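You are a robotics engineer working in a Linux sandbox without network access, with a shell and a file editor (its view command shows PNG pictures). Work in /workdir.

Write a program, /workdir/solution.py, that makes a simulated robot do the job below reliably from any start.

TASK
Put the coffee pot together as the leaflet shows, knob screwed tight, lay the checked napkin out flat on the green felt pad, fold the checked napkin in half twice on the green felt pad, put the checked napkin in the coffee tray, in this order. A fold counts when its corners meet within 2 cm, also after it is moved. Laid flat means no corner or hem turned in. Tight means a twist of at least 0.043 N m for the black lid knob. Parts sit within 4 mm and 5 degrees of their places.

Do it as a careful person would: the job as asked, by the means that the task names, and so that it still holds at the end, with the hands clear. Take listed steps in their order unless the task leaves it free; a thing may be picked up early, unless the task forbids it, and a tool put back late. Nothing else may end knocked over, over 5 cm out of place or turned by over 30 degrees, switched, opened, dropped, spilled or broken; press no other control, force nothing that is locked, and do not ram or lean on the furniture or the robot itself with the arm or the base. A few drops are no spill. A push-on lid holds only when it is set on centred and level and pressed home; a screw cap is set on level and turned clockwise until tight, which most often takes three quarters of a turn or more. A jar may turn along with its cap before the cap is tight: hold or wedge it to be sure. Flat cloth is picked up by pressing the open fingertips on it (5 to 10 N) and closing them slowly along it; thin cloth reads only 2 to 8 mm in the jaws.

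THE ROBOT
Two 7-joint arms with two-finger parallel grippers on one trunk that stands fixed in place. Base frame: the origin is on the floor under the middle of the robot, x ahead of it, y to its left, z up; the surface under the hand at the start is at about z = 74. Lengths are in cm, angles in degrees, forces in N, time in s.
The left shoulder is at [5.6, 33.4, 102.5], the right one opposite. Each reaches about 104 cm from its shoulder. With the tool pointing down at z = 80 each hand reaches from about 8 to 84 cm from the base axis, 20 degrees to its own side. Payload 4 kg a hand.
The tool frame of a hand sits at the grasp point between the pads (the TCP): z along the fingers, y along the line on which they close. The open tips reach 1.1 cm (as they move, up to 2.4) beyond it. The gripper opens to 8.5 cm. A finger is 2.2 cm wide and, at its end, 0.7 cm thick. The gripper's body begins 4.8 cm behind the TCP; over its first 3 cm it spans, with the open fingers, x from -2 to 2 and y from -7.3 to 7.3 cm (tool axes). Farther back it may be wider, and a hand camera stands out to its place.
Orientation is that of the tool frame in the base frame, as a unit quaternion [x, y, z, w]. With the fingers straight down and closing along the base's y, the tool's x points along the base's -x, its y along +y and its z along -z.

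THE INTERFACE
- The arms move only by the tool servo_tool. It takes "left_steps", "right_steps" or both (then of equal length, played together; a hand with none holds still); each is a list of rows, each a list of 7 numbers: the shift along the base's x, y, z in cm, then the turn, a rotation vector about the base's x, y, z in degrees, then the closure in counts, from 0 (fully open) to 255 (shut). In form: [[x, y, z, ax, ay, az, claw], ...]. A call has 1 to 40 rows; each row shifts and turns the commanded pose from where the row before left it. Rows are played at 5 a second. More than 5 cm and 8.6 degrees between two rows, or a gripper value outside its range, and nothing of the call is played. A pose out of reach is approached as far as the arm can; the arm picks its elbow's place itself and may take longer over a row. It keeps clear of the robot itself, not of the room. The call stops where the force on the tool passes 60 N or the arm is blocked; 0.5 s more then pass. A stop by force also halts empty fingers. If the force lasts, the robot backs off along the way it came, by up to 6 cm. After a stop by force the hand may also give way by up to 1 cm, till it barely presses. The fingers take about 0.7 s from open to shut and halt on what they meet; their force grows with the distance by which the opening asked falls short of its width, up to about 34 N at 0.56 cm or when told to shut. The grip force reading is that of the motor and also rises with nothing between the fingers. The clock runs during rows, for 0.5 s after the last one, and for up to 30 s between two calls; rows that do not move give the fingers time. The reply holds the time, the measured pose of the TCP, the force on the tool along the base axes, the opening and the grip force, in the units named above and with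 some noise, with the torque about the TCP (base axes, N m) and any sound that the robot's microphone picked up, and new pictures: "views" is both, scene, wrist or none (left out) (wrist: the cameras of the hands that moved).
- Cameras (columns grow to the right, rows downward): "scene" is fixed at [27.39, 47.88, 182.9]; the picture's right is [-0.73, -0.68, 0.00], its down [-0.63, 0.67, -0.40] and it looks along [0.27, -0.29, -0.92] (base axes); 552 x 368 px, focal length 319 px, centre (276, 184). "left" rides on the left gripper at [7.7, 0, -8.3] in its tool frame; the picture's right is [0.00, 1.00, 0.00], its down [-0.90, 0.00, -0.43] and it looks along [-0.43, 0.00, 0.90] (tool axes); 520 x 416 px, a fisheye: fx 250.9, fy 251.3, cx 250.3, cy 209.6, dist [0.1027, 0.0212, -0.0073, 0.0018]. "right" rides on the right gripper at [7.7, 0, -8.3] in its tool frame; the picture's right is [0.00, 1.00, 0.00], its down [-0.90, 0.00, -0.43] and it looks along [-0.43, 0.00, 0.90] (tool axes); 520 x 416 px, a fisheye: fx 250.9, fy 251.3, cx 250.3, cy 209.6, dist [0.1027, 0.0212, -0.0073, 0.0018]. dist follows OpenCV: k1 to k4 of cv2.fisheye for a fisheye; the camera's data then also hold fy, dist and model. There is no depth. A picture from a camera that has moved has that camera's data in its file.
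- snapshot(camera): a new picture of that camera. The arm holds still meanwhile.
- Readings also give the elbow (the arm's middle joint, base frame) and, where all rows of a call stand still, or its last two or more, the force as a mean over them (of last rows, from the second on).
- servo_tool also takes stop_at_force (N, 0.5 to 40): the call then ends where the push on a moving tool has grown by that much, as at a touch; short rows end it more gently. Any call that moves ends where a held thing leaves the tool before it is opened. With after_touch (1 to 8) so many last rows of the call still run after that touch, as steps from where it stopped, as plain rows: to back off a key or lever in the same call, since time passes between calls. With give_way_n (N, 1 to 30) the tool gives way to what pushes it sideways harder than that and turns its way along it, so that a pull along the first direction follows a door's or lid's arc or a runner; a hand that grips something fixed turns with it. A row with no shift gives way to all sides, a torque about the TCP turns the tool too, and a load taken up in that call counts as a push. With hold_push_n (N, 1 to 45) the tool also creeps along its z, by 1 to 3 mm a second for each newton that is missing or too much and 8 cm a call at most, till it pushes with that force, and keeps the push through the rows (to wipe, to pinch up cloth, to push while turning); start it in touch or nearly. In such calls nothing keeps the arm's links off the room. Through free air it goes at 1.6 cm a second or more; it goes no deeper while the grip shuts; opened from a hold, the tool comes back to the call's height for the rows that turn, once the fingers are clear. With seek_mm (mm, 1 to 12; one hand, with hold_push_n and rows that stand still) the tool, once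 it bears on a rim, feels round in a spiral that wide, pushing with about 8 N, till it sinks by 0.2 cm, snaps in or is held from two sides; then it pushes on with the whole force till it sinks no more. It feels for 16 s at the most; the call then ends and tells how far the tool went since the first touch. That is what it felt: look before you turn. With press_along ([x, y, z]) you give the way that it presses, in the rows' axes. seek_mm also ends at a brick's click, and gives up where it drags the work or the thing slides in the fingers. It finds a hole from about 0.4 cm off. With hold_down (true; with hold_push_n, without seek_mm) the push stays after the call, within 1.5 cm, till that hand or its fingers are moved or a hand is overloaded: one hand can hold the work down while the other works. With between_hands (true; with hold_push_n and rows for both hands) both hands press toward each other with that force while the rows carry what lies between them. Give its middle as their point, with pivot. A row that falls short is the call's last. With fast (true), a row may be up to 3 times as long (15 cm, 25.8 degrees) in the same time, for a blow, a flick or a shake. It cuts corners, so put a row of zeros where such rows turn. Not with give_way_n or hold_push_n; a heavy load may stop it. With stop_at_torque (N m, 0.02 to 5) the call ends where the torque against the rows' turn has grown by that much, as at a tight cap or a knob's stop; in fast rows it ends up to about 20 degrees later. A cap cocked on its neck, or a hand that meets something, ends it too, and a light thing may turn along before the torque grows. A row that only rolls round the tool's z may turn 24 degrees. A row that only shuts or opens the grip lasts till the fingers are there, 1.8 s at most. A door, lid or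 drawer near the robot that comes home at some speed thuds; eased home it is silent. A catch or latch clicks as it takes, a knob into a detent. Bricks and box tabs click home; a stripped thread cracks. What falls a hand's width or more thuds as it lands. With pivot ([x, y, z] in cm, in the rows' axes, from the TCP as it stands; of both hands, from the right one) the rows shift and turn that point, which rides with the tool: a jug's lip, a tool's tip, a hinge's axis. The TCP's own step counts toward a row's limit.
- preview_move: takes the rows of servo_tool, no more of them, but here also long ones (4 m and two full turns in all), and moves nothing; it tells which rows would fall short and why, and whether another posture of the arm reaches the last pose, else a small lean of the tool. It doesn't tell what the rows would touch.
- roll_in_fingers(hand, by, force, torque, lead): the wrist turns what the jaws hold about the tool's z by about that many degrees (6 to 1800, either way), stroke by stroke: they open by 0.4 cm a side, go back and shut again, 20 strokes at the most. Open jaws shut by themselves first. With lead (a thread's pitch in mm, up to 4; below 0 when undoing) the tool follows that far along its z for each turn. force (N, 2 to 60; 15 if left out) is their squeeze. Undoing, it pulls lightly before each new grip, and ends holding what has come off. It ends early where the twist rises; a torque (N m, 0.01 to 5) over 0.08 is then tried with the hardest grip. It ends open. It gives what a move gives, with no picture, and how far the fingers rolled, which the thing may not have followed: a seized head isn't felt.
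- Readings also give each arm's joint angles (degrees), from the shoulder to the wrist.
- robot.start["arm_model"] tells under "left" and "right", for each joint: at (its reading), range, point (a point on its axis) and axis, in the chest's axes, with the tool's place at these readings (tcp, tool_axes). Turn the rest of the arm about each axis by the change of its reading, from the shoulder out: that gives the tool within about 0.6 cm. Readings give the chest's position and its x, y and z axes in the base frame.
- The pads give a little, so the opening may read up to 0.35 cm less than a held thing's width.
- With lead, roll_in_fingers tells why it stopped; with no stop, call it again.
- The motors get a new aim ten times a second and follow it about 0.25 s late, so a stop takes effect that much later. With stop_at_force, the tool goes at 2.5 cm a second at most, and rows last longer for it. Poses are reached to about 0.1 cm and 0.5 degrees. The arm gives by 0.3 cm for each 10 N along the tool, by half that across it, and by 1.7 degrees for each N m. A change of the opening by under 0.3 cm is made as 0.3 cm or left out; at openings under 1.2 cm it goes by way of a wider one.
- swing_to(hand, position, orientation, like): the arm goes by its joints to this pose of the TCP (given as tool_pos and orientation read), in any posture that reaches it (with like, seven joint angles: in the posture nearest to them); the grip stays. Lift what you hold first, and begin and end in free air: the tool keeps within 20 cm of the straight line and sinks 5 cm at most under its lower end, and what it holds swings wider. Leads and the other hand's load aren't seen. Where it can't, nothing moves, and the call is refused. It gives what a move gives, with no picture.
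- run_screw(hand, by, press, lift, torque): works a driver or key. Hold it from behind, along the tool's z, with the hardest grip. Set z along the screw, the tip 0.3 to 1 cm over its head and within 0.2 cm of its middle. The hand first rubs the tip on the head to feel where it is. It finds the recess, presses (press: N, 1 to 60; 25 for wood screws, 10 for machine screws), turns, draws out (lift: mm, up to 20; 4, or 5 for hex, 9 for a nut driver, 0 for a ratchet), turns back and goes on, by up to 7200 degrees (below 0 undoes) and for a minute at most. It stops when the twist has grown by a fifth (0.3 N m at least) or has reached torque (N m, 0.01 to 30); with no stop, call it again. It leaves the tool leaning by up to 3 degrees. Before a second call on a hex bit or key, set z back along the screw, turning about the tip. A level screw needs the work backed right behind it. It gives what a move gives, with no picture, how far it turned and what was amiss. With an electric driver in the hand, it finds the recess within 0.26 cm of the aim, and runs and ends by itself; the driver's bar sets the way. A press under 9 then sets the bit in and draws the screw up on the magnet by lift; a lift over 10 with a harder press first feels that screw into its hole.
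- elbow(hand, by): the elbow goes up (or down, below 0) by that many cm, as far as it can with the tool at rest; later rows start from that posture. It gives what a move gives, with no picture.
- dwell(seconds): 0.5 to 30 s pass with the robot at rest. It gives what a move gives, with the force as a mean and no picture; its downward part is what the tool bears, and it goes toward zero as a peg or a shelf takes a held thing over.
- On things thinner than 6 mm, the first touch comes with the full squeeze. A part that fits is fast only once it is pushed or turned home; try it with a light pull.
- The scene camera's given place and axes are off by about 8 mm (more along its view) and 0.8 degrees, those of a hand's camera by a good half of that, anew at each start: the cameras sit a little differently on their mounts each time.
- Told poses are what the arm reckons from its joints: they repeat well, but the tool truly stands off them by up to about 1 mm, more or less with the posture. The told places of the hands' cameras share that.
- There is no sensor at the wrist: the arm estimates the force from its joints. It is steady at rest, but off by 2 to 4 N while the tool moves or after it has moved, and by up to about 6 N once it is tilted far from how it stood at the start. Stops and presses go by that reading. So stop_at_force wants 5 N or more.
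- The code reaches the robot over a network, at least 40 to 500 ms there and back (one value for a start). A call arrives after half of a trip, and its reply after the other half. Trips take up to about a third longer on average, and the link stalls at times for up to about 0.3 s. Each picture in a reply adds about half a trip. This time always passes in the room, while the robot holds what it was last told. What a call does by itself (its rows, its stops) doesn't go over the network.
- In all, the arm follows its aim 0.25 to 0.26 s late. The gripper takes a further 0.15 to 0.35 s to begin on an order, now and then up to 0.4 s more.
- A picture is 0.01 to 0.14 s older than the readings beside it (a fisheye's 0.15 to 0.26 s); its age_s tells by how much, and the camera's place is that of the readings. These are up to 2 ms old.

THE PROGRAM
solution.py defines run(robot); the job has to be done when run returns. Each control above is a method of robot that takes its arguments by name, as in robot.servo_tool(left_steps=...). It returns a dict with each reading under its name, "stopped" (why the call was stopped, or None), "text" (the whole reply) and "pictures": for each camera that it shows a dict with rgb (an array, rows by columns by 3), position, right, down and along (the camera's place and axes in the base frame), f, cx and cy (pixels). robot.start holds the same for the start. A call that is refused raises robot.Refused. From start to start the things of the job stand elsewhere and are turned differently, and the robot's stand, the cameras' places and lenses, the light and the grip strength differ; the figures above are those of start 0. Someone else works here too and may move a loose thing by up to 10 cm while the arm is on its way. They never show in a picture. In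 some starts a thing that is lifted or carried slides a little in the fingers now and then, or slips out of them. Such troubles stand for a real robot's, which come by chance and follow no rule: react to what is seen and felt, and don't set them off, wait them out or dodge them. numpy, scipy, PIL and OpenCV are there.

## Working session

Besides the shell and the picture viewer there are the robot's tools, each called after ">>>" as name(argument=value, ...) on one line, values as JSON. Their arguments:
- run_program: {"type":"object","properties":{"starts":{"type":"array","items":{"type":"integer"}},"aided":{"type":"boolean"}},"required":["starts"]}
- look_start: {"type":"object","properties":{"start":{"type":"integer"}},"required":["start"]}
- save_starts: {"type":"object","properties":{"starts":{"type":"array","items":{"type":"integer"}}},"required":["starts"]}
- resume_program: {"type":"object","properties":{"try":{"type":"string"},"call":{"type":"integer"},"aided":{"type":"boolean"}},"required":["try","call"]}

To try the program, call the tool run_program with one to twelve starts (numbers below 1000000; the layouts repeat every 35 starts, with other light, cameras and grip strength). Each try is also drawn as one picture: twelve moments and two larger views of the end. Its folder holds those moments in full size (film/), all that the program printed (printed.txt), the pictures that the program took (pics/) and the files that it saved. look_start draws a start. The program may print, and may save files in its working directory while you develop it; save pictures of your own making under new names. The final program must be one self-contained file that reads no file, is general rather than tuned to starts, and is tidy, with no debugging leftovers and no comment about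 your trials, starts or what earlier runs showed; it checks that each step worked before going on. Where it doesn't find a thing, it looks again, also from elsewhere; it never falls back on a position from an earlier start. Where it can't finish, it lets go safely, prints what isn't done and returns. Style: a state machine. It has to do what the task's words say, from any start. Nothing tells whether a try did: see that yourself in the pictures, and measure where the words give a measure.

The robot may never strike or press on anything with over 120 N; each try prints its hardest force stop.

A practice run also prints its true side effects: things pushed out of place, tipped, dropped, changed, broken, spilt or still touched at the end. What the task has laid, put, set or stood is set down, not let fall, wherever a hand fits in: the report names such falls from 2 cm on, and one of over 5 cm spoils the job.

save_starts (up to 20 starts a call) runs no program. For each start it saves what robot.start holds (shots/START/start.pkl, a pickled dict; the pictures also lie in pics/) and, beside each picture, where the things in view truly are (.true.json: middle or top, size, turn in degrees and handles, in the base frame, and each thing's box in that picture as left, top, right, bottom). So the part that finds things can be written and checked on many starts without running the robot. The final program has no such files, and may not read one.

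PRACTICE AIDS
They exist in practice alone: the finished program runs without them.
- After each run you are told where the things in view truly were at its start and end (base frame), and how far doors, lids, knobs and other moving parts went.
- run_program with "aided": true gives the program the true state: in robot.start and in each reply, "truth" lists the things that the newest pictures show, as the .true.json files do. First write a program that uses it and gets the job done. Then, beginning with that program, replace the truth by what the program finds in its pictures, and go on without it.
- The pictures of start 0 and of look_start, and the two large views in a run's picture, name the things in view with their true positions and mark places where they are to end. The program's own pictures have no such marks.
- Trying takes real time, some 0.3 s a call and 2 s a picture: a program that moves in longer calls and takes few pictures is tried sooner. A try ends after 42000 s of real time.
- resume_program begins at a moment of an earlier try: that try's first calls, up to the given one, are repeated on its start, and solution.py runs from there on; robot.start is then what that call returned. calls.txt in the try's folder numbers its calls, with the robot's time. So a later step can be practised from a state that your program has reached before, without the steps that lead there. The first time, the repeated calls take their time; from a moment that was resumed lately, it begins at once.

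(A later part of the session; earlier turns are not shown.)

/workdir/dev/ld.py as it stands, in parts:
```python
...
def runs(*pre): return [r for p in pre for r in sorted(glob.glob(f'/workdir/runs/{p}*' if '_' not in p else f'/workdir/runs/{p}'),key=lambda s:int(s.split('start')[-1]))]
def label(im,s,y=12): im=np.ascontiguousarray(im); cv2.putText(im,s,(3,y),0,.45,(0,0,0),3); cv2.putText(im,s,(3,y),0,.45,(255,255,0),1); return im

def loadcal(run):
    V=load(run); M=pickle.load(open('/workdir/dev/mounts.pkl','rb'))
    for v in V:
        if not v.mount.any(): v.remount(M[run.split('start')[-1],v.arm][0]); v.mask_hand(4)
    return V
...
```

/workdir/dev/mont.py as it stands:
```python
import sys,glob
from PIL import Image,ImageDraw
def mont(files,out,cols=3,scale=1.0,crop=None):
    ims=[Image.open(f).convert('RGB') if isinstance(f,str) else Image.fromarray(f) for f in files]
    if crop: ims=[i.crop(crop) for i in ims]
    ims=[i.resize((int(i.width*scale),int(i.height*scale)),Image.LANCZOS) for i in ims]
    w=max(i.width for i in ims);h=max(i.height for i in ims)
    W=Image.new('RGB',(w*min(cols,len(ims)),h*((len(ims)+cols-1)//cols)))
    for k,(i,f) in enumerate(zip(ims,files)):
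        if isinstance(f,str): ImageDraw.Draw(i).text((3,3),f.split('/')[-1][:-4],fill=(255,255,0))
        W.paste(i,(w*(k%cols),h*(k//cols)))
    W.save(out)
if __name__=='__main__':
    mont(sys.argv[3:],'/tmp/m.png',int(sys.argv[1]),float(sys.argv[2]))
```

```bash
cd /workdir; cat src/m_job.py src/y_run.py src/z_dev.py
```

```text
# ---------------------------------------------------------------- the state machine

class Machine:
    """Each state is a method that does one step, checks it and returns the next state."""

    patience = 8

    def __init__(self, rig):
        self.rig, self.room = rig, rig.room
        self.visits = Counter()

    def run(self):
        """Runs from the state begin to the end; False where a state has been tried too often."""
        state = self.begin
        while state is not None:
            self.visits[state.__name__] += 1
            if self.visits[state.__name__] > self.patience:
                return False
            try:
                state = state()
            except (Trouble, self.rig.robot.Refused) as trouble:
                print("%s: %s" % (state.__name__, trouble))
                state = self.recover
        return True

    def rest_goal(self, arm):
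        beside = 0.0 if self.room.pad is None else self.room.pad.centre[1]
        return Goal(np.array([48.0, beside + 36 * arm.side, TABLE + 34]), attitude(0, (14, 0)), OPEN)

    def park(self, arm):
        if norm(arm.pos - self.rest_goal(arm).pos) > 2:
            self.rig.travel(arm, self.rest_goal(arm))
        if abs(arm.joints[2]) > 25:
            self.rig.swing(arm, self.rest_goal(arm))


class Bearings(Machine):
    """Finds the pad and calibrates both hand cameras on it."""

    duty = "finding the green pad"

    def begin(self):
        for arm in self.rig.arms:
            self.rig.swing(arm, self.rest_goal(arm))
        return self.seek_pad

    def recover(self):
        return self.begin

    def seek_pad(self):
        ahead = np.array([58.0, (0, 15, -15)[(self.visits["seek_pad"] - 1) % 3], TABLE])
        self.room.pad = find_pad(self.rig.look(self.rig.right, viewpoint(ahead, 44)))
        return self.seek_pad if self.room.pad is None else self.calibrate_camera

    def calibrate_camera(self):
        arm = self.rig.left if self.rig.right.mount.any() else self.rig.right
        middle = at(self.room.pad.centre, PAD_TOP)
        views = [self.rig.look(arm, viewpoint(middle, distance, yaw * arm.side, lean))
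                 for distance, yaw, lean in ((34, 80, (8, 8 * arm.side)), (34, -70, (8, 0)), (42, 0, (14, 0)))]
        mount, pad, misfit = calibrate(views, find_pad(views[-1]) or self.room.pad)
        if misfit > 0.1 or np.abs(mount).max() > 3:
            raise Trouble("the pad's edges do not fit")
        arm.mount, self.room.pad = mount, pad
        if arm is self.rig.left:
            return None
        self.park(arm)
        return self.calibrate_camera


class Assembly(Machine):
    """Stacks the parts on the pot in the leaflet's order with the left hand, and screws the knob tight."""

    duty = "putting the coffee pot together"

    def __init__(self, rig):
        super().__init__(rig)
        self.arm = rig.left
        self.stack = [POT]
        self.feet = {}
        self.spout = heading(0)
        self.held = None
        self.as_gripped = None

    @property
    def part(self):
        return LEAFLET[len(self.stack) - 1]

    @property
    def stack_top(self):
        return TABLE + max(part.seat + part.height for part in self.stack)

    def record(self, part, foot):
        self.feet[part] = foot
        self.room.posts[part.name] = [(foot, part.radius, foot[2] + part.height)]
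        if part is POT:
            self.room.posts[part.name] += [(foot[:2] + out * self.spout, 1.5, foot[2] + part.height)
                                           for out in (-8.7, -6.5, 6.5, 8.7)]

    def holding(self, part):
        return self.arm.asked_gap == SHUT and -0.3 < self.arm.gap - part.grasp.width < 0.5

    def held_pose(self):
        """The held part's foot and axis in the base frame."""
        foot, axis = self.held
        return self.arm.pos + self.arm.axes @ foot, self.arm.axes @ axis

    def note_held(self, foot, axis):
        self.held = (foot - self.arm.pos) @ self.arm.axes, axis @ self.arm.axes

    def carrying_goal(self, foot, yaw):
        """The goal that holds the part upright with its foot there."""
        axes = attitude(yaw)
        axis = axes @ self.held[1]
        axes = turn(unit(np.cross(axis, UP)) * np.degrees(np.arccos(np.clip(axis[2], -1, 1)))) @ axes
        return Goal(foot - axes @ self.held[0], axes, SHUT)

    def carry(self, part, foot, yaw):
        rim = self.held[0] + part.radius * unit(np.cross(at(heading(np.arange(0, 360, 30)), 0), self.held[1]))
        self.rig.travel(self.arm, self.carrying_goal(foot, yaw), rim, (part.name,), step=3)

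    def grasp_goal(self, part):
        """The most upright grasp of the part that the arm reaches with room around the hand."""
        foot, grasp, arm = self.feet[part], part.grasp, self.arm
        options = []
        for swing, side, tilt in itertools.product(range(-140, 141, 20), (1, -1), (0, 8, 16, 24)):
            yaw = bearing(arm.outward(foot)) + swing
            axes = attitude(yaw, tilt * heading(yaw))
            tips = foot + at(side * grasp.radius * heading(yaw + 90), part.height - grasp.depth + tilt / 90)
            goal = Goal(tips - tip_length(grasp.width) * axes[:, 2], axes, grasp.gap)
            room = self.room.clearance(arm.outline(goal), self.beneath(part))
            slack = arm.slack(goal._replace(pos=goal.pos + 4 * UP))
            options.append((min(room, 3) + 5 * min(slack, 0.3) - tilt / 16 - abs(swing) / 200, goal))
        return max(options, key=lambda option: option[0])[1]

    def beneath(self, part):
        """The names of the part and of those that it stands on."""
        return [other.name for other, foot in self.feet.items() if norm((foot - self.feet[part])[:2]) < 3]

    def sight(self, view, part, half):
        """Looks for the part around where it was; how far it has moved, or None if it is not there."""
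        foot = self.feet[part]
        sighting = find_part([view], part, foot, half, foot[2])
        note("sight", part.name, sighting.foot, sighting.quality)
        if sighting.quality < part.ring.least:
            return None
        self.record(part, sighting.foot)
        return norm(sighting.foot - foot)

    def take(self, part):
        """Grips the part, unless a look on the way shows that it stands elsewhere."""
        rig, arm = self.rig, self.arm
        goal = self.grasp_goal(part)
        grip = goal.pos - self.feet[part]
        on_table = self.feet[part][2] < TABLE + 1
        hovers = [Goal(part.height * UP - 4.5 * goal.axes[:, 2], goal.axes, OPEN),
                  goal._replace(pos=grip + (part.grasp.depth + 0.8) * UP)]
        for hover in hovers:
            hover = arm.within_reach(hover._replace(pos=self.feet[part] + hover.pos))
            if hover.gap == OPEN and (not on_table or self.room.clearance(arm.outline(hover), [part.name]) < 1.5):
                continue
            rig.travel(arm, hover if on_table else hover._replace(pos=hover.pos + 2.5 * UP))
            moved = self.sight(rig.picture(arm), part, 3) if on_table else 0
            if moved is None or moved > 0.7:
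                raise Trouble("the %s is not where it was" % part.name)
        goal = goal._replace(pos=self.feet[part] + grip)
        rig.go({arm: [goal._replace(pos=at(goal.pos, arm.pos[2] - 0.4)), goal]}, stop_at_force=10)
        rig.grip(arm, SHUT)
        if not self.holding(part):
            raise Trouble("the jaws read %.1f cm on the %s" % (arm.gap, part.name))
        across = (self.feet[part] - arm.pos) @ arm.axes[:, 1]
        self.note_held(self.feet[part] + arm.axes[:, 1] * (np.sign(across) * part.grasp.radius - across), UP)
        self.as_gripped = rig.picture(arm)
        fit = fit_ring(self.as_gripped, part.ring, self.held_pose()[0])
        note("gripped", part.name, arm.gap, "nominal", err(part, self.held_pose()[0] + part.height / 2 * UP, arm), "fit", err(part, fit.foot + part.height / 2 * UP, arm), fit.quality, "side", np.sign(across))

    def lower(self, *feet):
        """Lowers the held part's foot through these places till it is borne; how far short it stopped."""
        arm = self.arm
        grip = arm.pos - self.held_pose()[0]
        for _ in range(2):
            ahead = [foot for foot in feet[:-1] if foot[2] < self.held_pose()[0][2]] + [feet[-1]]
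            self.rig.move({arm: [Goal(foot + grip) for foot in ahead]}, step=0.3, stop_at_force=7)
            if self.held_pose()[0][2] - feet[-1][2] < 0.15:
                break
        return self.held_pose()[0][2] - feet[-1][2]

    def let_go(self, part):
        foot = self.held_pose()[0]
        self.rig.grip(self.arm, part.grasp.width + 1.4)
        self.held = None
        self.record(part, foot)
        rise = part.grasp.depth + (3.5 if part is TAMPER else 1.5)
        self.rig.go({self.arm: [self.arm.within_reach(self.arm.goal._replace(pos=self.arm.pos + rise * UP))]}, step=1.5)

    def look_down_on(self, part):
        target = at(self.feet[POT], max(self.stack_top, TABLE + part.seat + part.height))
        return self.rig.look(self.arm, viewpoint(target, 23, bearing(self.arm.outward(target))))

    # The states.

    def begin(self):
        return self.survey

    def recover(self):
        if self.held is not None and self.holding(self.part):
            return self.set_aside
        self.held = None
        self.rig.grip(self.arm, min(self.arm.gap + 1.5, OPEN))
        self.rig.move({self.arm: [self.arm.within_reach(self.arm.goal._replace(pos=self.arm.pos + 8 * UP))]}, step=2)
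        return self.survey

    def survey(self):
        middle = self.room.pad.centre + [0, 40]
        shift = 4 * heading(130 * self.visits["survey"]) * (self.visits["survey"] > 1)
        views = [self.rig.look(self.arm, viewpoint(at(middle + shift + offset, TABLE), 40, 0, lean))
                 for offset, lean in (((-8, -4), (14, 0)), ((10, -2), (25, 0)), ((0, 12), (14, 10)))]
        found = []
        for part in (POT, LID, CHAMBER, SIEVE, TAMPER, KNOB):
            if part in self.stack[1:]:
                continue
            shown = self.topmost if part is POT else part
            sighting = find_part(views, shown, middle, 32, TABLE + shown.seat * (part is POT), found)
            note("survey", part.name, sighting.foot, sighting.quality)
            if sighting.quality < shown.ring.least:
                if part in (POT, self.part):
                    return self.survey
                continue
            found.append((part, at(sighting.foot, TABLE if part is POT else self.room.ground(sighting.foot))))
            if part is POT:
                self.spout = spout_line(views, found[0][1])
                self.shift_stack(shown, sighting.foot)
            else:
                self.record(*found[-1])
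        return self.measure_pot if len(self.stack) == 1 else self.pick

    @property
    def topmost(self):
        return max(self.stack, key=lambda part: part.seat + part.height)

    def shift_stack(self, part, foot):
        """Follows the whole stack if one of its parts shows that it has been moved."""
        if POT not in self.feet:
            self.record(POT, foot)
        shift = at(foot - self.feet[part], 0)
        if norm(shift) > 0.6:
            for member in self.stack:
                self.record(member, self.feet[member] + shift)
        return norm(shift) > 0.6

    def measure_pot(self):
        moved = self.sight(self.look_down_on(POT), POT, 3)
        if moved is None:
            return self.survey
        return self.draw_pot if norm(self.overreach()) > 0.6 else self.pick

    def overreach(self):
        """The shift of the pot that lets an upright hand work on top of the stack."""
        top = Goal(at(self.feet[POT], TABLE + 26), attitude(0))
        return self.arm.within_reach(top).pos - top.pos

    def draw_pot(self):
        shift = self.overreach()
        self.take(POT)
        start = self.arm.pos + 0.6 * UP
        self.rig.move({self.arm: [Goal(start), Goal(start + shift + 0.5 * unit(shift))]}, step=0.5)
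        self.lower(at(self.held_pose()[0], TABLE))
        self.let_go(POT)
        self.record(POT, at(self.feet[POT], TABLE))
        return self.measure_pot

    def pick(self):
        if self.part not in self.feet:
            return self.survey
        self.take(self.part)
        self.rig.go({self.arm: [Goal(self.arm.pos + 2.5 * UP)]}, step=1)
        if self.part is KNOB and self.held[1][2] > -0.998:
            return self.set_aside
        return self.offer

    def set_aside(self):
        """Stands the part on the pad, to take it afresh."""
        spot = at(self.room.pad.centre + [-4, 4], PAD_TOP)
        self.carry(self.part, spot + 2 * UP, 0)
        self.lower(spot)
        self.let_go(self.part)
        self.record(self.part, spot)
        return self.pick

    def offer(self):
        """Holds the part just short of the stack, where one picture shows both."""
        part, outward = self.part, self.arm.outward(self.feet[POT])
        self.carry(part, at(self.feet[POT][:2] - 8.5 * outward, self.stack_top + 2.5), bearing(outward))
        if not self.holding(part):
            raise Trouble("the %s has slipped out" % part.name)
        view = self.rig.picture(self.arm)
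        below = find_part([view], self.topmost, self.feet[self.topmost], 11, self.feet[self.topmost][2])
        note("below", below.foot - self.feet[self.topmost], below.quality)
        if below.quality < self.topmost.ring.least:
            raise Trouble("the pot is not where it was")
        if self.shift_stack(self.topmost, below.foot):
            return self.offer
        self.record(self.topmost, below.foot if self.topmost is not POT else (below.foot + self.feet[POT]) / 2)
        note("held", part.name, self.arm.gap, "nominal", err(part, self.held_pose()[0] + part.height / 2 * UP, self.arm))
        return self.start_thread if part is KNOB else self.seat

    def seat(self):
        """Enters the mouth below at its middle, and comes to rest on the pot's axis."""
        part, arm = self.part, self.arm
        mouth = at(self.feet[self.topmost], self.stack_top)
        over = self.carrying_goal(mouth + 0.7 * UP, bearing(arm.outward(mouth)))
        self.rig.go({arm: [over]}, step=2, rest=1)
        short = self.lower(mouth + 0.3 * UP, mouth - 0.3 * UP, at(self.feet[POT], TABLE + part.seat + 0.2),
                           at(self.feet[POT], TABLE + part.seat))
        note("short", short)
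        if short > 0.45:
            self.rig.go({arm: [over]}, step=1)
            return self.offer
        self.let_go(part)
        return self.inspect

    def inspect(self):
        part = self.part
        view = self.look_down_on(part)
        shown = part._replace(ring=TAMPER_HEAD) if part is TAMPER else part
        sighting = find_part([view], shown, self.feet[POT], 2, TABLE + part.seat)
        note("inspect", part.name, sighting.foot - self.feet[POT], sighting.quality, "ERR", err(part, sighting.foot + part.height / 2 * UP))
        if sighting.quality < shown.ring.least:
            return self.survey
        self.record(part, sighting.foot)
        if norm((sighting.foot - self.feet[POT])[:2]) > 0.35:
            return self.screw if part is KNOB else self.pick
        self.stack.append(part)
        self.visits.clear()
        return None if part is KNOB else self.pick

    def twist(self, angle, push):
        """Turns the knob clockwise while pressing, so that friction holds the lid."""
        count = int(angle / 12) + 1
        row = [0.0, 0.0, 0.0, *map(float, self.arm.axes[:, 2] * angle / count), counts(SHUT)]
        stopped = self.rig.play({self.arm: [[0.0] * 6 + [counts(SHUT)]] * 3 + [row] * count}, hold_push_n=push)
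        if stopped:
            raise Trouble(stopped)

    def start_thread(self):
        """Sets the knob on the stud and gives it a first turn; it has caught if the lid then rises with it."""
        rig, arm, lid = self.rig, self.arm, self.feet[LID]
        yaw = bearing(arm.outward(lid)) + STROKE / 2
        over = self.carrying_goal(at(lid, self.stack_top + 0.5), yaw)
        rig.go({arm: [over._replace(pos=at(arm.pos, over.pos[2] + 0.5)), over]}, step=2, rest=1)
        rig.move({arm: [over]})
        short = self.lower(at(lid, TABLE + KNOB.seat + THREAD))
        note("short", short)
        if short > 0.2 or self.visits["start_thread"] > 1:
            rig.play({arm: [[0.0] * 6 + [counts(SHUT)]] * 3}, hold_push_n=6, seek_mm=3)
        self.twist(STROKE, 5)
        rig.move({arm: [Goal(arm.pos + 0.8 * UP)]}, step=0.5, rest=2)
        risen = fit_ring(rig.picture(arm), LID.ring, lid + 0.3 * UP, loose=True)
        note("risen", risen.foot - lid, risen.quality)
        if risen.foot[2] - lid[2] < 0.3:
            return self.offer
        rig.move({arm: [Goal(arm.pos - 0.7 * UP)]}, step=0.3)
        self.held = None
        return self.screw

    def screw(self):
        """Runs the knob down with a turn to spare, then presses harder: the lid slips only above the wanted twist."""
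        rig, arm = self.rig, self.arm
        grip = at(self.feet[POT], TABLE + KNOB.seat + KNOB.height - 1.1 + tip_length(KNOB.grasp.width))
        middle, loose = bearing(arm.outward(grip)), KNOB.grasp.width + 1.7
        for angle, push in [(STROKE, 5)] * 6 + [(45, 12)] * 2:
            rig.grip(arm, loose)
            rig.go({arm: [Goal(grip, attitude(middle + angle / 2))]})
            rig.grip(arm, SHUT)
            if not self.holding(KNOB):
                raise Trouble("the knob is not on the lid")
            self.twist(angle, push)
        rig.call("roll_in_fingers", hand=arm.name, by=30, force=34, torque=0.05, lead=1)
        self.note_held(at(grip, TABLE + KNOB.seat), UP)
        self.let_go(KNOB)
        return self.inspect


STROKE = 220
THREAD = 0.3


def run(robot):
    rig = Rig(robot)
    for machine in (Bearings(rig), Assembly(rig)):
        if not machine.run():
            print("Not done:", machine.duty)
            return


# ---- development only
import pickle as _pk, time as _tm, traceback as _tb
_LOG=[]; _F=open('log.txt','w'); _T0=_tm.time(); TRUTH={}; _CLK=[0]
def note(*a):
    s=' '.join(np.array2string(x,precision=2,suppress_small=True,max_line_width=300).replace('\n','') if isinstance(x,np.ndarray) else f'{x:.2f}' if isinstance(x,float) else str(x) for x in a)
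    _F.write(f'[{_CLK[0]:.0f}|{_tm.time()-_T0:.0f}] '+s+'\n'); _F.flush()
class _Spy:
    def __init__(s,r):
        s._r=r; s.Refused=r.Refused; s.start=dict(r.start); s.n=0
        if 'left_tool_pos' not in s.start: s.start.update(r.dwell(seconds=.5)); s.n=1
        if 'arm_model' not in s.start: s.start['arm_model']=_MODEL
        s._truth(s.start)
    def _truth(s,r):
        t=r.get('truth')
        if isinstance(t,dict): t=t.get('things')
        for a in t or []: TRUTH[a['name']]=a
    def __getattr__(s,k):
        f=getattr(s._r,k)
        def g(**kw):
            r=f(**kw); s.n+=1; s._truth(r)
            if k!='snapshot' and 'clock' in r:
                _CLK[0]=r['clock']
                hs=[h for h in('left','right') if h+'_steps' in kw or kw.get('hand')==h] or ['left','right']
                note(f'   #{s.n}',k,{a:b for a,b in kw.items() if 'steps' not in a and a not in('orientation','like','position','hand')} or '',*[f"|{h[0]} {r[h+'_tool_pos']} F{r[h+'_contact_force']} T{r[h+'_torque'][2]} g{r[h+'_finger_gap']} q{np.round(r[h+'_joint angles']).astype(int).tolist()}" for h in hs],('STOP '+r['stopped'][:90]) if r['stopped'] else '',
                  ' / '.join(l for l in r['text'].split('\n') if not l.startswith(('left','right','clock','chest','truth')))[:400])
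            return r
        return g
_pic=Rig.picture
def _picture(s,arm):
    v=_pic(s,arm); import sys
    f=sys._getframe(1); tag=[]
    while f and len(tag)<4: tag.append(f.f_code.co_name); f=f.f_back
    d=dict(v.__dict__); d['tool']=tuple(v.tool); d.pop('free'); d['rgb']=cv2.imencode('.png',v.rgb)[1]
    _LOG.append(dict(view=d,arm=arm.name,mount=arm.mount.copy(),tag=getattr(s,'tag',None) or '<'.join(tag),truth=dict(TRUTH),call=s.robot.n)); note(f'   #{s.robot.n} pic',len(_LOG)-1,arm.name,_LOG[-1]['tag'])
    return v
Rig.picture=_picture
_NAMES={'pot':'blue enamel pot','filter chamber':'filter chamber','tamper':'coffee tamper','water sieve':'water sieve','lid':'enamel lid','knob':'black lid knob'}
def err(part,centre,arm=None):
    t=TRUTH.get(_NAMES[part.name]); return None if t is None else np.r_[(centre-t['centre'])@(np.eye(3) if arm is None else arm.axes),t['tilt']]
def _wrap(cls):
    import functools
    r=cls.run
    class C(Counter):
        def __setitem__(s,k,v): note('STATE',k,v); Counter.__setitem__(s,k,v)
    def run(s): s.visits=C(); return r(s)
    cls.run=run
_wrap(Machine)
_print=print
def print(*a): note('PRINT',*a); _print(' '.join(map(str,a))[:110] if 'Error' not in str(a) else a[0])
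_run=run
def run(robot):
    try: _run(_Spy(robot))
    except Exception: note(_tb.format_exc()); print(_tb.format_exc()[-600:])
    finally: _pk.dump(_LOG,open('log.pkl','wb')); note('end'); _F.flush()
_MODEL={'left': {'point': [[6.0, 33.0, -12.84], [5.62, 33.38, 0.0], [13.08, 41.57, 17.9], [20.69, 48.84, 36.13], [36.96, 36.12, 33.21], [45.36, 29.88, 31.55], [45.38, 29.89, 14.81]], 'tcp': [45.4, 29.91, 0.6]}, 'right': {'point': [[6.0, -33.0, -12.84], [6.3, -33.45, 0.0], [11.54, -30.74, 20.2], [15.99, -27.03, 40.44], [29.9, -12.36, 35.34], [37.18, -5.12, 32.73], [37.25, -5.12, 15.98]], 'tcp': [37.31, -5.14, 1.78]}}
```

```bash
cd /workdir; cat src/d_table.py src/e_parts.py; cat dev/ld.py dev/lg.sh; ls runs | tail -20
```

```text
# ---------------------------------------------------------------- the pad and the tray

class Rectangle(namedtuple("Rectangle", "centre yaw size")):
    """An upright rectangle on the table; size is along yaw and across it."""

    @classmethod
    def around(cls, xy):
        centre, size, yaw = cv2.minAreaRect(np.asarray(xy, np.float32))
        swapped = round((yaw - wrap(yaw, 90)) / 90) % 2
        return cls(np.array(centre), wrap(yaw, 90), np.array(size[::-1] if swapped else size))

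    @property
    def axes(self):
        return heading(np.array([self.yaw, self.yaw + 90]))

    def place(self, local):
        return self.centre + np.asarray(local) @ self.axes

    def beyond(self, xy):
        """How far places lie outside; negative inside."""
        return (np.abs((np.asarray(xy)[..., :2] - self.centre) @ self.axes.T) - self.size / 2).max(-1)

    def sides(self, count):
        """Points along the four sides, and the outward direction at each."""
        normals = np.repeat(heading(np.arange(4) * 90), count, 0)
        along = np.tile(np.linspace(-0.88, 0.88, count), 4)[:, None] * normals[:, ::-1]
        return self.place((normals + along) * self.size / 2), normals @ self.axes


def find_pad(view):
    """The green patch on the table, roughly, or None."""
    chart = Chart(view.on_plane(view.middle, PAD_TOP), 60, 0.4)
    rgb, seen = view.colours(at(chart.xy, PAD_TOP))
    green = largest(chart.depth(seen & (chart.blur(greenness(rgb), 0.4) > 0.1)) > 1.0)
    if green.sum() * chart.cell ** 2 < 300:
        return None
    return Rectangle.around(chart.xy[chart.depth(~green) < 1.0])


def calibrate(views, pad):
    """Fits a camera's mount and the pad to the pad's edges as seen with the hand turned several ways.

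    Returns the mount, the pad and the typical misfit.
    """
    def rectangle(state):
        return Rectangle(state[6:8], state[8], state[9:])

    def misfit(state, edges):
        gaps = []
        for view, pixels in zip(views, edges):
            view.remount(state[:6])
            gaps.append(rectangle(state).beyond(view.on_plane(pixels, PAD_TOP)))
        return np.concatenate(gaps + [0.1 * state[:6]])

    state = np.r_[np.zeros(6), pad.centre, pad.yaw, pad.size]
    for reach in (2.0, 1.0, 0.7):
        points, outward = rectangle(state).sides(40)
        edges = []
        for view in views:
            view.remount(state[:6])
            pixels, found = falling_edges(view, at(points, PAD_TOP), at(outward, 0), reach,
                                          lambda rgb: rgb[..., 1] - rgb[..., 0], 6)
            beside, _ = view.colours(at(points[:, None] + outward[:, None] * [[-reach], [reach]], PAD_TOP))
            edges.append(pixels[found & (greenness(beside[:, 0]) > 0.08) & (blueness(beside[:, 1]) < 0.1)])
        fit = least_squares(misfit, state, args=(edges,), loss="cauchy", f_scale=reach / 8)
        state = fit.x
    return state[:6], rectangle(state), np.median(np.abs(fit.fun)) if len(fit.fun) > 150 else np.inf


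# ---------------------------------------------------------------- the parts of the pot

def paleness(rgb):
    return 0.15 * lightness(rgb) - blueness(rgb)


def darkness(rgb):
    return -0.3 * lightness(rgb)


def coolness(rgb):
    """White enamel and bare metal are less warm than the wood, and mostly lighter."""
    return 3 * blueness(rgb) + 0.5 * lightness(rgb)


# All parts are round. Each is known by one circle, across which a feature of the colour drops outward.
# A sighting counts from the quality least on.
Ring = namedtuple("Ring", "radius height feature least")
# The jaws, open by gap, take a part at this radius and this deep below its top, and then read width.
Grasp = namedtuple("Grasp", "radius depth gap width")
# seat is the height of the part's foot over the table once it is in place.
Part = namedtuple("Part", "name radius height seat ring grasp")

POT = Part("pot", 5.5, 12.0, 0.0, Ring(4.2, 12.0, paleness, 0.2), Grasp(4.4, 2.0, 3.0, 0.5))
CHAMBER = Part("filter chamber", 4.6, 8.0, 10.6, Ring(4.12, 8.0, paleness, 0.15), Grasp(4.25, 2.2, 3.0, 0.5))
TAMPER = Part("tamper", 3.3, 5.5, 11.0, Ring(3.3, 0.15, coolness, 0.3), Grasp(0.0, 1.5, 3.2, 1.6))
SIEVE = Part("water sieve", 4.6, 1.9, 17.0, Ring(4.6, 1.9, coolness, 0.3), Grasp(4.0, 1.3, 3.2, 1.1))
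LID = Part("lid", 4.6, 3.1, 18.0, Ring(4.6, 1.2, blueness, 0.22), Grasp(0.0, 0.55, 2.5, 0.55))
KNOB = Part("knob", 1.3, 2.3, 20.5, Ring(1.3, 1.6, darkness, 0.17), Grasp(0.0, 1.3, 4.5, 2.55))
TAMPER_HEAD = Ring(0.78, 5.5, lightness, 0.3)
LEAFLET = (CHAMBER, TAMPER, SIEVE, LID, KNOB)

Sighting = namedtuple("Sighting", "foot axis quality")


def ring_map(view, chart, ring, foot_z):
    """For each place: how well the ring fits there (up to 1), and how much of it is in sight."""
    rgb, seen = view.colours(at(chart.xy, foot_z + ring.height))
    slope = np.stack(np.gradient(chart.blur(ring.feature(rgb), 0.12), chart.cell), -1)
    slope *= (seen / (norm(slope) + 0.15))[..., None]
    reach = int(ring.radius / chart.cell) + 3
    offsets = chart.cell * (np.moveaxis(np.indices((2 * reach + 1,) * 2), 0, -1) - reach)
    band = np.exp(-0.5 * ((norm(offsets) - ring.radius) / 0.12) ** 2)
    band /= band.sum()
    fit = -sum(cv2.filter2D(slope[..., k], -1, band * unit(offsets)[..., k]) for k in range(2))
    return fit, cv2.filter2D(seen.astype(np.float32), -1, band)


def face_fits(view, chart, part, foot_z):
    """For each place: whether what lies within the part's ring has the part's colour (0 to 1)."""
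    rgb, _ = view.colours(at(chart.xy, foot_z + part.ring.height))
    blue = chart.blur(blueness(rgb) > 0.17, part.ring.radius / 2)
    if part is LID:
        return np.clip(2 * blue, 0, 1)
    fits = np.clip(1.5 - 2.5 * blue, 0, 1)
    if part is KNOB:
        light = lightness(rgb)
        fits *= np.clip((chart.blur(light, 2.5) - chart.blur(light, 0.6)) / 0.3, 0, 1)
    return fits


def fit_ring(view, ring, foot, axis=UP, loose=False):
    """Refines where a part stands; if loose, also its height and tilt. Quality is the share of the ring that fits."""
    def pose(state):
        return foot + ring.height * axis + state[:3], unit(axis + at(state[3:], 0))

    def misfit(state, rays):
        centre, normal = pose(state)
        hits = view.origin + rays * ((centre - view.origin) @ normal / (rays @ normal))[:, None]
        return np.r_[norm(hits - centre) - ring.radius, stiffness * state]

    stiffness = np.array([0.03, 0.03, 0.03, 0.3, 0.3] if loose else [0.01, 0.01, 30, 300, 300])
    state, quality = np.zeros(5), 0.0
    tolerance = max(0.12, 1.3 * norm(foot + ring.height * axis - view.origin) / view.focal[0])
    for reach in (4 * tolerance, 2.5 * tolerance):
        centre, normal = pose(state)
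        outward = unit(np.cross(at(heading(np.arange(0, 360, 4)), 0), normal))
        points = centre + ring.radius * outward
        pixels, found = falling_edges(view, points, outward, reach, ring.feature, 0.04)
        if found.sum() < 15:
            return Sighting(foot, axis, 0.0)
        fit = least_squares(misfit, state, args=(view.rays(pixels[found]),), loss="soft_l1", f_scale=0.03)
        state = fit.x
        quality = (np.abs(fit.fun[:-5]) < tolerance).sum() / max(view.colours(points[None])[1].sum(), 30)
    centre, normal = pose(state)
    return Sighting(centre - ring.height * normal, normal, quality)


def find_part(views, part, centre, half, foot_z=TABLE, others=()):
    """The best sighting of the upright part within half of centre, clear of others, given as (part, foot)."""
    chart = Chart(centre, half + part.ring.radius + 1, 0.15)
    total, weights = 0.0, []
    for view in views:
        fit, seen = ring_map(view, chart, part.ring, foot_z)
        steepness = np.clip(-unit(at(chart.xy, foot_z + part.ring.height) - view.origin)[..., 2], 0, 1) ** 2
        total = total + steepness * fit * face_fits(view, chart, part, foot_z)
        weights.append(steepness * seen)
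    score = total / np.maximum(sum(weights), 0.6) * (np.abs(chart.xy - centre[:2]).max(-1) <= half)
    for other, foot in others:
        score *= norm(chart.xy - foot[:2]) > other.radius + part.radius - 1
    sightings = []
    for _ in range(4):
        place, value = chart.peak(score)
        score *= norm(chart.xy - place) > 1
        view = views[np.argmax([chart.read(weight, place) for weight in weights])]
        sighting = fit_ring(view, part.ring, at(place, foot_z))
        sightings.append(sighting._replace(quality=sighting.quality * value))
    return max(sightings, key=lambda sighting: sighting.quality)


def find_held(view, part, foot, axis):
    """The held part, which may have slid or swung in the plane of the jaws from the given pose."""
    tool, ring = view.tool, part.ring
    pinch = tool.pos + tool.axes[:, 2] * (tip_length(tool.gap) - part.grasp.depth / 2)
    slides = box_points((-1.2, 1.2), (-0.6, 1.8), (-24, 24), 13)
    swings = turn(slides[:, 2:] * tool.axes[:, 1])
    feet, axes = pinch + slides[:, :2] @ tool.axes[:, ::2].T + swings @ (foot - pinch), swings @ axis
    outward = unit(np.cross(at(heading(np.arange(0, 360, 8)), 0), axes[:, None]))
    (inner, seen), (outer, seen_too) = (view.colours((feet + ring.height * axes)[:, None] + radius * outward)
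                                        for radius in (ring.radius - 0.15, ring.radius + 0.15))
    drop = np.tanh((ring.feature(inner) - ring.feature(outer)) / 0.1) * (seen & seen_too)
    best = np.argmax(drop.sum(1) / np.maximum((seen & seen_too).sum(1), 15) - norm(slides * [0.1, 0.1, 0.005]))
    return fit_ring(view, ring, feet[best], axes[best], loose=True)


def spout_line(views, foot):
    """The direction in which the pot's spout and handle stand out."""
    directions = heading(np.arange(0, 360, 5))
    points = at(foot[:2] + directions[:, None] * np.arange(6.5, 9.1, 0.5)[:, None], foot[2] + 9)
    looks = [view.colours(points) for view in views]
    blue = np.min([np.where(seen, blueness(rgb), np.inf) for rgb, seen in looks], 0)
    return directions[np.argmax(np.nan_to_num(blue, posinf=0).mean(1).reshape(2, -1).sum(0))]
import pickle,glob,sys
sys.path.insert(0,'/workdir/dev')
import builtins; builtins.note=lambda *a:None
from lib import *
import lib
from mont import mont
np.set_printoptions(precision=2,suppress=True,linewidth=200)
def load(run):
    out=[]
    for i,d in enumerate(pickle.load(open(run+'/log.pkl','rb'))):
        v=View.__new__(View); v.__dict__.update(d['view']); v.rgb=cv2.imdecode(v.rgb,1); v.tool=Goal(*v.tool); v.mount=d['mount']; v.mask_hand(4 if d['mount'].any() else 20)
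        v.tag,v.truth,v.arm,v.i,v.call,v.run=d['tag'],d['truth'],d['arm'],i,d['call'],run.split('/')[-1]; out.append(v)
    return out
def runs(*pre): return [r for p in pre for r in sorted(glob.glob(f'/workdir/runs/{p}*' if '_' not in p else f'/workdir/runs/{p}'),key=lambda s:int(s.split('start')[-1]))]
def label(im,s,y=12): im=np.ascontiguousarray(im); cv2.putText(im,s,(3,y),0,.45,(0,0,0),3); cv2.putText(im,s,(3,y),0,.45,(255,255,0),1); return im

def loadcal(run):
    V=load(run); M=pickle.load(open('/workdir/dev/mounts.pkl','rb'))
    for v in V:
        if not v.mount.any(): v.remount(M[run.split('start')[-1],v.arm][0]); v.mask_hand(4)
    return V
def disp(a): return np.ascontiguousarray(np.clip(a,0,255).astype(np.uint8)[::-1,::-1])
#!/bin/bash
# compact log: lg.sh run [width]
grep -v ' pic ' /workdir/runs/$1*/log.txt -h | sed -e 's/servo_tool//; s/ q\[[^]]*\]//g; s/|[0-9]*\] */] /; s/, /,/g; s/  */ /g' -e "s/'//g" | cut -c1-${2:-200}
019_start15
019_start16
019_start17
019_start19
019_start3
019_start4
019_start5
019_start7
019_start8
020_start0
020_start13
020_start2
021_start0
021_start1
021_start13
021_start15
021_start17
021_start2
021_start4
021_start8
```

```bash
cd /workdir; for s in 13 0 15; do echo == $s; dev/lg.sh 021_start$s 170 | grep -v '] #' | grep -v 'sight\|survey '| tail -22; done; grep roll_in runs/021_start1[37]/log.txt | cut -c1-900
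```

```text
== 13
[161] inspect water sieve [-0.01 0.03 17. ] 0.78 ERR [-0.06 -0.14 0.05 0. ]
[161] STATE pick 1
[172] gripped lid 0.57 nominal [ 0.04 0.01 -0.05 0. ] fit [ 0.04 -0.02 -0.05 0. ] 1.00 side -1.00
[174] STATE offer 1
[178] below [-0.03 -0.04 0. ] 0.74
[178] held lid 0.57 nominal [ 0. 0.08 -0.07 1. ]
[178] STATE seat 1
[183] short 0.06
[186] STATE inspect 1
[188] inspect lid [-0.03 0.07 18. ] 0.74 ERR [ 0.01 -0.1 0.05 0. ]
[188] STATE pick 1
[200] gripped knob 2.51 nominal [0.34 0.07 0.05 0. ] fit [0.58 0.19 0.05 0. ] 0.45 side -1.00
[202] STATE offer 1
[206] below [-0.03 -0.07 0. ] 0.75
[206] held knob 2.51 nominal [ 0.39 0.09 -0.02 0. ]
[206] STATE start_thread 1
[216] short 0.30
[242] risen [-0.03 0.24 0.67] 0.91
[244] STATE screw 1
[379] STATE inspect 1
[382] inspect knob [ 0.06 -0.29 20.5 ] 0.46 ERR [-0. -0.16 -0.05 0. ]
[382] end
== 0
[154] STATE seat 1
[159] short 0.01
[161] STATE inspect 1
[163] inspect lid [-0.08 -0.17 18. ] 0.73 ERR [-0.1 -0.05 0.05 0. ]
[163] STATE pick 1
[173] gripped knob 2.51 nominal [ 0.19 -0.06 0.05 0. ] fit [ 0.55 -0.07 0.05 0. ] 0.37 side -1.00
[174] STATE offer 1
[178] below [ 0.04 0.13 -0. ] 0.70
[178] held knob 2.51 nominal [ 0.18 -0.01 -0. 0. ]
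[178] STATE start_thread 1
[187] short 0.32
[212] risen [-0.15 0.3 0.2 ] 0.95
[212] STATE offer 2
[217] below [-9.14 -1.43 0. ] 0.12
[217] PRINT offer: the pot is not where it was
[217] STATE recover 1
[217] STATE set_aside 1
[227] STATE pick 2
[229] PRINT pick: the knob is not where it was
[229] STATE recover 2
[294] PRINT Not done: putting the coffee pot together
[294] end
== 15
[148] inspect lid [-0.07 -0.01 18. ] 0.68 ERR [0. 0.07 0.05 0. ]
[148] STATE pick 1
[156] gripped knob 2.55 nominal [-0.01 -0.05 0.05 0. ] fit [0.16 0.01 0.07 0. ] 0.45 side -1.00
[157] STATE set_aside 1
[169] STATE pick 2
[176] gripped knob 2.52 nominal [ 0.18 -0.01 0.05 0. ] fit [ 0.45 -0.03 0.05 0. ] 0.42 side 1.00
[178] STATE offer 1
[181] below [-0.07 -0. 0. ] 0.67
[181] held knob 2.52 nominal [ 0.14 -0.06 0.02 0. ]
[181] STATE start_thread 1
[188] short 0.01
[196] risen [0.18 0.24 0.19] 0.98
[196] STATE offer 2
[201] below [-8.99 0.23 0. ] 0.10
[201] PRINT offer: the pot is not where it was
[201] STATE recover 1
[201] STATE set_aside 2
[209] STATE pick 3
[211] PRINT pick: the knob is not where it was
[211] STATE recover 2
[267] PRINT Not done: putting the coffee pot together
[267] end
runs/021_start13/log.txt:[375|491]    #141 roll_in_fingers {'by': 30, 'force': 34, 'torque': 0.05, 'lead': 1} |l [63.8, 44.25, 97.14] F[2.4, -0.3, 1.3] T0.08 g3.75 q[-14, 42, -7, 58, 5, 80, 50]  fingers rolled: 30.0 / strokes: 1
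runs/021_start17/log.txt:[355|465]    #139 roll_in_fingers {'by': 30, 'force': 34, 'torque': 0.05, 'lead': 1} |l [65.28, 30.21, 97.26] F[-0.6, -0.8, 0.5] T0.19 g3.81 q[-2, 43, -10, 57, 7, 81, 49]  fingers rolled: 30.0 / strokes: 1
```

```bash
cd /workdir; ls runs/021_start13 runs/021_start13/film; ls; for s in 8 2 1; do echo == $s; dev/lg.sh 021_start$s 170 | grep -v '] #' | grep -v 'sight\|survey '| head -70 | tail -32; done
```

```text
runs/021_start13:
calls.txt
film
film.png
log.pkl
log.txt
pics
printed.txt
solution.py

runs/021_start13/film:
00_0s.png
01_24s.png
02_58s.png
03_76s.png
04_93s.png
05_112s.png
06_144s.png
07_170s.png
08_206s.png
09_261s.png
10_332s.png
11_383s.png
__pycache__
dev
pics
runs
shots
solution.py
src
start0
== 8
[120] below [ 0.04 0.03 -0. ] 0.39
[120] held tamper 1.52 nominal [ 0.02 -0. -0.96 0. ]
[120] STATE seat 3
[130] short 0.92
[132] STATE offer 4
[134] below [ 0.1 -0.03 -0. ] 0.41
[134] held tamper 1.52 nominal [-0.02 -0.07 -0.92 1. ]
[134] STATE seat 4
[144] short 0.90
[146] STATE offer 5
[148] below [-0.05 -0.01 -0. ] 0.39
[148] held tamper 1.52 nominal [ 0.01 -0.01 -0.88 1. ]
[148] STATE seat 5
[158] short 0.88
[160] STATE offer 6
[162] below [-0.01 0.03 -0. ] 0.38
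[162] held tamper 1.52 nominal [-0.01 -0.01 -0.94 0. ]
[162] STATE seat 6
[172] short 0.90
[174] STATE offer 7
[176] below [ 0.05 -0.03 -0. ] 0.41
[176] held tamper 1.52 nominal [-0.02 0. -0.91 0. ]
[176] STATE seat 7
[185] short 1.22
[187] STATE offer 8
[189] below [-0.1 0.04 -0. ] 0.42
[189] held tamper 1.52 nominal [-0.05 -0.05 -1.21 0. ]
[189] STATE seat 8
[199] short 1.21
[201] STATE offer 9
[201] PRINT Not done: putting the coffee pot together
[201] end
== 2
[193] STATE offer 1
[197] below [-0.01 -0.02 -0. ] 0.65
[197] held lid 0.57 nominal [0.03 0.01 0.03 0. ]
[197] STATE seat 1
[202] short 0.03
[205] STATE inspect 1
[207] inspect lid [-0.09 -0.15 18. ] 0.65 ERR [-0.05 -0.06 0.05 0. ]
[207] STATE pick 1
[219] gripped knob 2.56 nominal [ 0.07 -0.04 0.05 0. ] fit [-0.31 -0.08 0.05 0. ] 0.40 side -1.00
[221] STATE offer 1
[226] below [ 0. -0.02 -0. ] 0.61
[226] held knob 2.56 nominal [0.04 0.03 0.01 0. ]
[226] STATE start_thread 1
[235] short 0.30
[261] risen [0.02 0.2 0.34] 0.61
[263] STATE screw 1
[382] PRINT screw: the move fell short
[382] STATE recover 1
[394] STATE pick 2
[399] PRINT pick: the knob is not where it was
[399] STATE recover 2
[420] STATE pick 3
[425] PRINT pick: the knob is not where it was
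[425] STATE recover 3
[437] STATE pick 4
[437] PRINT pick: no clear way for the left hand
[437] STATE recover 4
[450] STATE pick 5
[454] PRINT pick: the knob is not where it was
[454] STATE recover 5
[467] STATE pick 6
[472] PRINT pick: the knob is not where it was
== 1
[152] STATE seat 1
[154] PRINT seat: stopped in row 6 (left hand): the held thing left the tool; the commanded pose is now the measured one
[154] STATE recover 1
[217] PRINT Not done: putting the coffee pot together
[217] end
[0] STATE begin 1
[16] STATE seek_pad 1
[20] STATE calibrate_camera 1
[39] STATE calibrate_camera 2
[54] STATE begin 1
[64] STATE measure_pot 1
[69] STATE pick 1
[81] gripped filter chamber 0.43 nominal [ 0.19 -0.08 0. 0. ] fit [0.02 0.02 0. 0. ] 0.98 side -1.00
[83] STATE offer 1
[88] below [ 0.01 -0.04 -0. ] 0.50
[88] held filter chamber 0.43 nominal [0.14 0.02 0.05 0. ]
[88] STATE seat 1
[93] short 0.06
[97] STATE inspect 1
[99] inspect filter chamber [-0.12 -0.09 10.6 ] 0.62 ERR [-0.08 -0.06 0. 0. ]
[99] STATE pick 1
[110] gripped tamper 1.57 nominal [-0.06 0.1 0.05 0. ] fit [-0.1 0.07 0.05 0. ] 0.87 side -1.00
[112] STATE offer 1
[117] below [-0.01 -0.07 0. ] 0.58
[117] held tamper 1.57 nominal [-0.09 0.08 -0.05 0. ]
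[117] STATE seat 1
[127] short -0.00
[130] STATE inspect 1
[132] inspect tamper [ 0.14 0.13 11. ] 0.86 ERR [-0.02 -0.04 0.05 0. ]
[132] STATE pick 1
[143] gripped water sieve 1.11 nominal [-0.01 0.15 0.05 0. ] fit [-0.02 0.05 0.05 0. ] 0.93 side 1.00
[145] STATE offer 1
```

```bash
cd /workdir; dev/lg.sh 021_start8 150 | grep -A28 'gripped tamper' | cut -c1-150; echo; dev/lg.sh 021_start2 150 | grep -B14 'fell short'; echo; dev/lg.sh 021_start1 150 | grep -B12 -A3 'PRINT seat'
```

```text
[86] gripped tamper 1.56 nominal [0. 0.03 0.05 0. ] fit [-0.02 0. 0.05 0. ] 0.89 side 1.00
[88] #48 |l [74.65,47.2,82.91] F[0.0,0.1,-1.3] T-0.08 g1.56 
[88] STATE offer 1
[92] #49 |l [62.67,24.6,101.45] F[-0.2,-0.9,0.0] T-0.11 g1.56 
[92] below [-0.06 0.04 -0. ] 0.37
[92] held tamper 1.56 nominal [ 0.02 0. -0.2 0. ]
[92] STATE seat 1
[94] #51 |l [70.99,23.44,99.73] F[-1.8,0.3,-0.3] T0.04 g1.56 
[100] #52 {stop_at_force: 7} |l [70.97,23.33,92.29] F[-0.9,0.4,0.8] T-0.04 g1.52 STOP stopped in row 30 (left hand): the force on the tool changed by 
[102] #53 {stop_at_force: 7} |l [71.01,23.32,92.3] F[-0.8,0.9,0.4] T0.05 g1.52 STOP stopped in row 4 (left hand): the force on the tool changed by as 
[102] short 0.90
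[104] #54 |l [70.98,23.39,99.74] F[-1.3,-0.3,-1.4] T-0.05 g1.52 
[104] STATE offer 2
[106] #55 |l [62.57,24.52,101.53] F[-0.5,-0.2,0.5] T-0.08 g1.52 
[106] below [-0.06 -0.11 -0. ] 0.40
[106] held tamper 1.52 nominal [-0.03 -0.01 -0.88 0. ]
[106] STATE seat 2
[108] #57 |l [71.01,23.25,99.61] F[-1.2,0.1,0.6] T0.0 g1.52 
[114] #58 {stop_at_force: 7} |l [71.19,23.29,92.31] F[-1.1,-0.6,0.7] T0.02 g1.52 STOP stopped in row 30 (left hand): the force on the tool changed by 
[116] #59 {stop_at_force: 7} |l [71.07,23.32,92.31] F[-1.0,-0.3,0.8] T-0.02 g1.52 STOP stopped in row 4 (left hand): the force on the tool changed by 
[116] short 0.91
[118] #60 |l [70.83,23.34,99.63] F[0.6,-0.5,-1.0] T-0.02 g1.52 
[118] STATE offer 3
[120] #61 |l [62.63,24.53,101.51] F[-0.1,-0.1,-2.1] T0.03 g1.52 
[120] below [ 0.04 0.03 -0. ] 0.39
[120] held tamper 1.52 nominal [ 0.02 -0. -0.96 0. ]
[120] STATE seat 3
[122] #63 |l [70.94,23.27,99.71] F[-0.9,0.5,-0.2] T0.05 g1.52 
[128] #64 {stop_at_force: 7} |l [70.97,23.35,92.31] F[-1.3,0.3,0.4] T0.15 g1.52 STOP stopped in row 30 (left hand): the force on the tool changed by a

[334] #139 |l [72.13,35.39,97.52] F[-0.4,0.7,0.1] T0.08 g4.24 
[340] #140 |l [72.1,35.51,97.66] F[1.7,0.6,-1.8] T-0.04 g4.24 
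[342] #141 |l [72.1,35.52,97.74] F[1.8,0.7,1.0] T-0.04 g2.56 
[350] #142 {hold_push_n: 5} |l [72.09,35.44,97.73] F[0.8,0.0,4.0] T0.13 g2.56 
[352] #143 |l [72.07,35.45,97.72] F[1.4,0.8,-0.8] T0.13 g4.2 
[358] #144 |l [72.38,35.54,97.66] F[-0.9,2.7,-0.5] T-0.04 g4.2 
[360] #145 |l [72.38,35.53,97.68] F[-0.7,2.4,-0.4] T0.04 g2.56 
[367] #146 {hold_push_n: 5} |l [72.39,35.42,97.67] F[2.1,-1.1,2.8] T0.26 g2.52 
[369] #147 |l [72.38,35.41,97.67] F[2.2,-0.4,-2.4] T0.2 g4.2 
[373] #148 |l [72.21,35.54,97.66] F[0.9,0.0,-0.2] T-0.04 g4.2 
[375] #149 |l [72.22,35.54,97.67] F[0.9,0.1,-0.1] T-0.02 g2.6 
[378] #150 {hold_push_n: 12} |l [72.4,35.39,97.65] F[2.4,-0.7,12.6] T0.09 g2.6 
[380] #151 |l [72.39,35.4,97.65] F[1.7,1.0,-0.3] T0.03 g4.24 
[382] #152 |l [72.16,35.55,96.96] F[0.5,-0.2,-1.6] T0.0 g4.24 
[382] PRINT screw: the move fell short

[144] #76 |l [44.92,42.12,80.32] F[1.8,0.1,1.2] T0.11 g2.52 
[144] sight lid [44.89 42.14 74. ] 0.74
[146] #78 {stop_at_force: 10} |l [44.86,42.13,78.93] F[0.3,-0.9,2.1] T0.06 g2.52 
[147] #79 |l [44.85,42.13,78.93] F[-0.4,-0.8,1.6] T0.14 g0.53 
[147] gripped lid 0.53 nominal [0.09 0.01 0.05 0. ] fit [0.09 0.02 0.05 0. ] 1.00 side 1.00
[148] #81 |l [44.89,42.14,81.45] F[0.3,-0.3,0.0] T0.12 g0.53 
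[148] STATE offer 1
[152] #82 |l [57.39,40.75,100.3] F[0.5,-1.3,0.0] T0.02 g0.53 
[152] below [-0.06 0.06 -0. ] 0.72
[152] held lid 0.53 nominal [ 0.03 -0.07 -0.02 0. ]
[152] STATE seat 1
[154] #84 |l [65.8,42.05,98.53] F[-0.8,-1.0,-0.4] T0.02 g0.0 STOP stopped in row 6 (left hand): the held thing left the tool; the commanded pose is no
[154] PRINT seat: stopped in row 6 (left hand): the held thing left the tool; the commanded pose is now the measured one
[154] STATE recover 1
[155] #85 |l [65.79,42.05,98.52] F[-0.5,-0.8,-0.2] T-0.01 g1.47 
[157] #86 |l [65.75,42.07,106.46] F[0.3,-1.5,1.4] T-0.03 g1.47 
```

```bash
cd /workdir; ls pics dev/*.png 2>/dev/null | head -40; for s in 0 1 2 4 8 13 15 17; do echo -n "$s: "; grep -h '\] held' runs/021_start$s/log.txt | head -6 | sed -e 's/.*held \([a-z]*\).*nominal/\1/' -e 's/  */ /g' | tr '\n' ' '; echo; done
```

```text
pics:
0: filter [0.11 0.06 0.02 0. ] tamper [-0.06 -0.05 -0.03 0. ] water [-0.04 -0.1 -0.02 1. ] lid [0.02 0.01 0.03 0. ] knob [ 0.18 -0.01 -0. 0. ] 
1: filter [-0.16 -0.17 0. 0. ] tamper [-0.08 -0.03 -0.01 0. ] water [ 0.03 0.02 -0. 1. ] lid [ 0.03 -0.07 -0.02 0. ] 
2: filter [ 0.11 -0.09 -0.02 0. ] tamper [ 0.04 -0.03 -0.01 0. ] water [ 0.04 0.05 -0.06 1. ] lid [0.03 0.01 0.03 0. ] knob [0.04 0.03 0.01 0. ] 
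4: 
8: filter [-0.06 0.11 -0.03 0. ] tamper [ 0.02 0. -0.2 0. ] tamper [-0.03 -0.01 -0.88 0. ] tamper [ 0.02 -0. -0.96 0. ] tamper [-0.02 -0.07 -0.92 1. ] tamper [ 0.01 -0.01 -0.88 1. ] 
13: filter [0.14 0.02 0.05 0. ] tamper [-0.09 0.08 -0.05 0. ] water [-0. 0.12 -0.02 1. ] lid [ 0. 0.08 -0.07 1. ] knob [ 0.39 0.09 -0.02 0. ] 
15: filter [0.03 0.04 0. 0. ] tamper [0.04 0.01 0.02 0. ] water [0.11 0.01 0.04 1. ] lid [ 0.11 0.03 -0.08 0. ] knob [ 0.14 -0.06 0.02 0. ] 
17: filter [0.05 0.13 0.08 0. ] tamper [0.09 0.02 0.01 0. ] water [ 0.05 0. -0.01 1. ] lid [ 0.08 -0.01 0. 0. ] knob [-0.11 -0.04 -0.02 0. ] 
```

```bash
cd /workdir; cat > dev/t_leaf.py <<'E'
from ld import *
V=loadcal(runs('019')[0])
ims=[label(v.rgb.copy(),v.tag) for v in V if v.tag.startswith('survey')][:2]
cv2.imwrite('/workdir/dev/o.png',cv2.resize(np.hstack([i[:230] for i in ims]),None,fx=1.5,fy=1.5)[...,::-1])
E
python3 dev/t_leaf.py; cat dev/mont.py; cat runs/021_start1/calls.txt | sed -n 80,86p | cut -c1-200
```

```text
import sys,glob
from PIL import Image,ImageDraw
def mont(files,out,cols=3,scale=1.0,crop=None):
    ims=[Image.open(f).convert('RGB') if isinstance(f,str) else Image.fromarray(f) for f in files]
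    if crop: ims=[i.crop(crop) for i in ims]
    ims=[i.resize((int(i.width*scale),int(i.height*scale)),Image.LANCZOS) for i in ims]
    w=max(i.width for i in ims);h=max(i.height for i in ims)
    W=Image.new('RGB',(w*min(cols,len(ims)),h*((len(ims)+cols-1)//cols)))
    for k,(i,f) in enumerate(zip(ims,files)):
        if isinstance(f,str): ImageDraw.Draw(i).text((3,3),f.split('/')[-1][:-4],fill=(255,255,0))
        W.paste(i,(w*(k%cols),h*(k//cols)))
    W.save(out)
if __name__=='__main__':
    mont(sys.argv[3:],'/tmp/m.png',int(sys.argv[1]),float(sys.argv[2]))
80 147.1 s snapshot
81 148.5 s servo_tool
82 152.0 s servo_tool
83 152.2 s snapshot
84 154.0 s servo_tool
85 155.2 s servo_tool
86 156.9 s servo_tool
```

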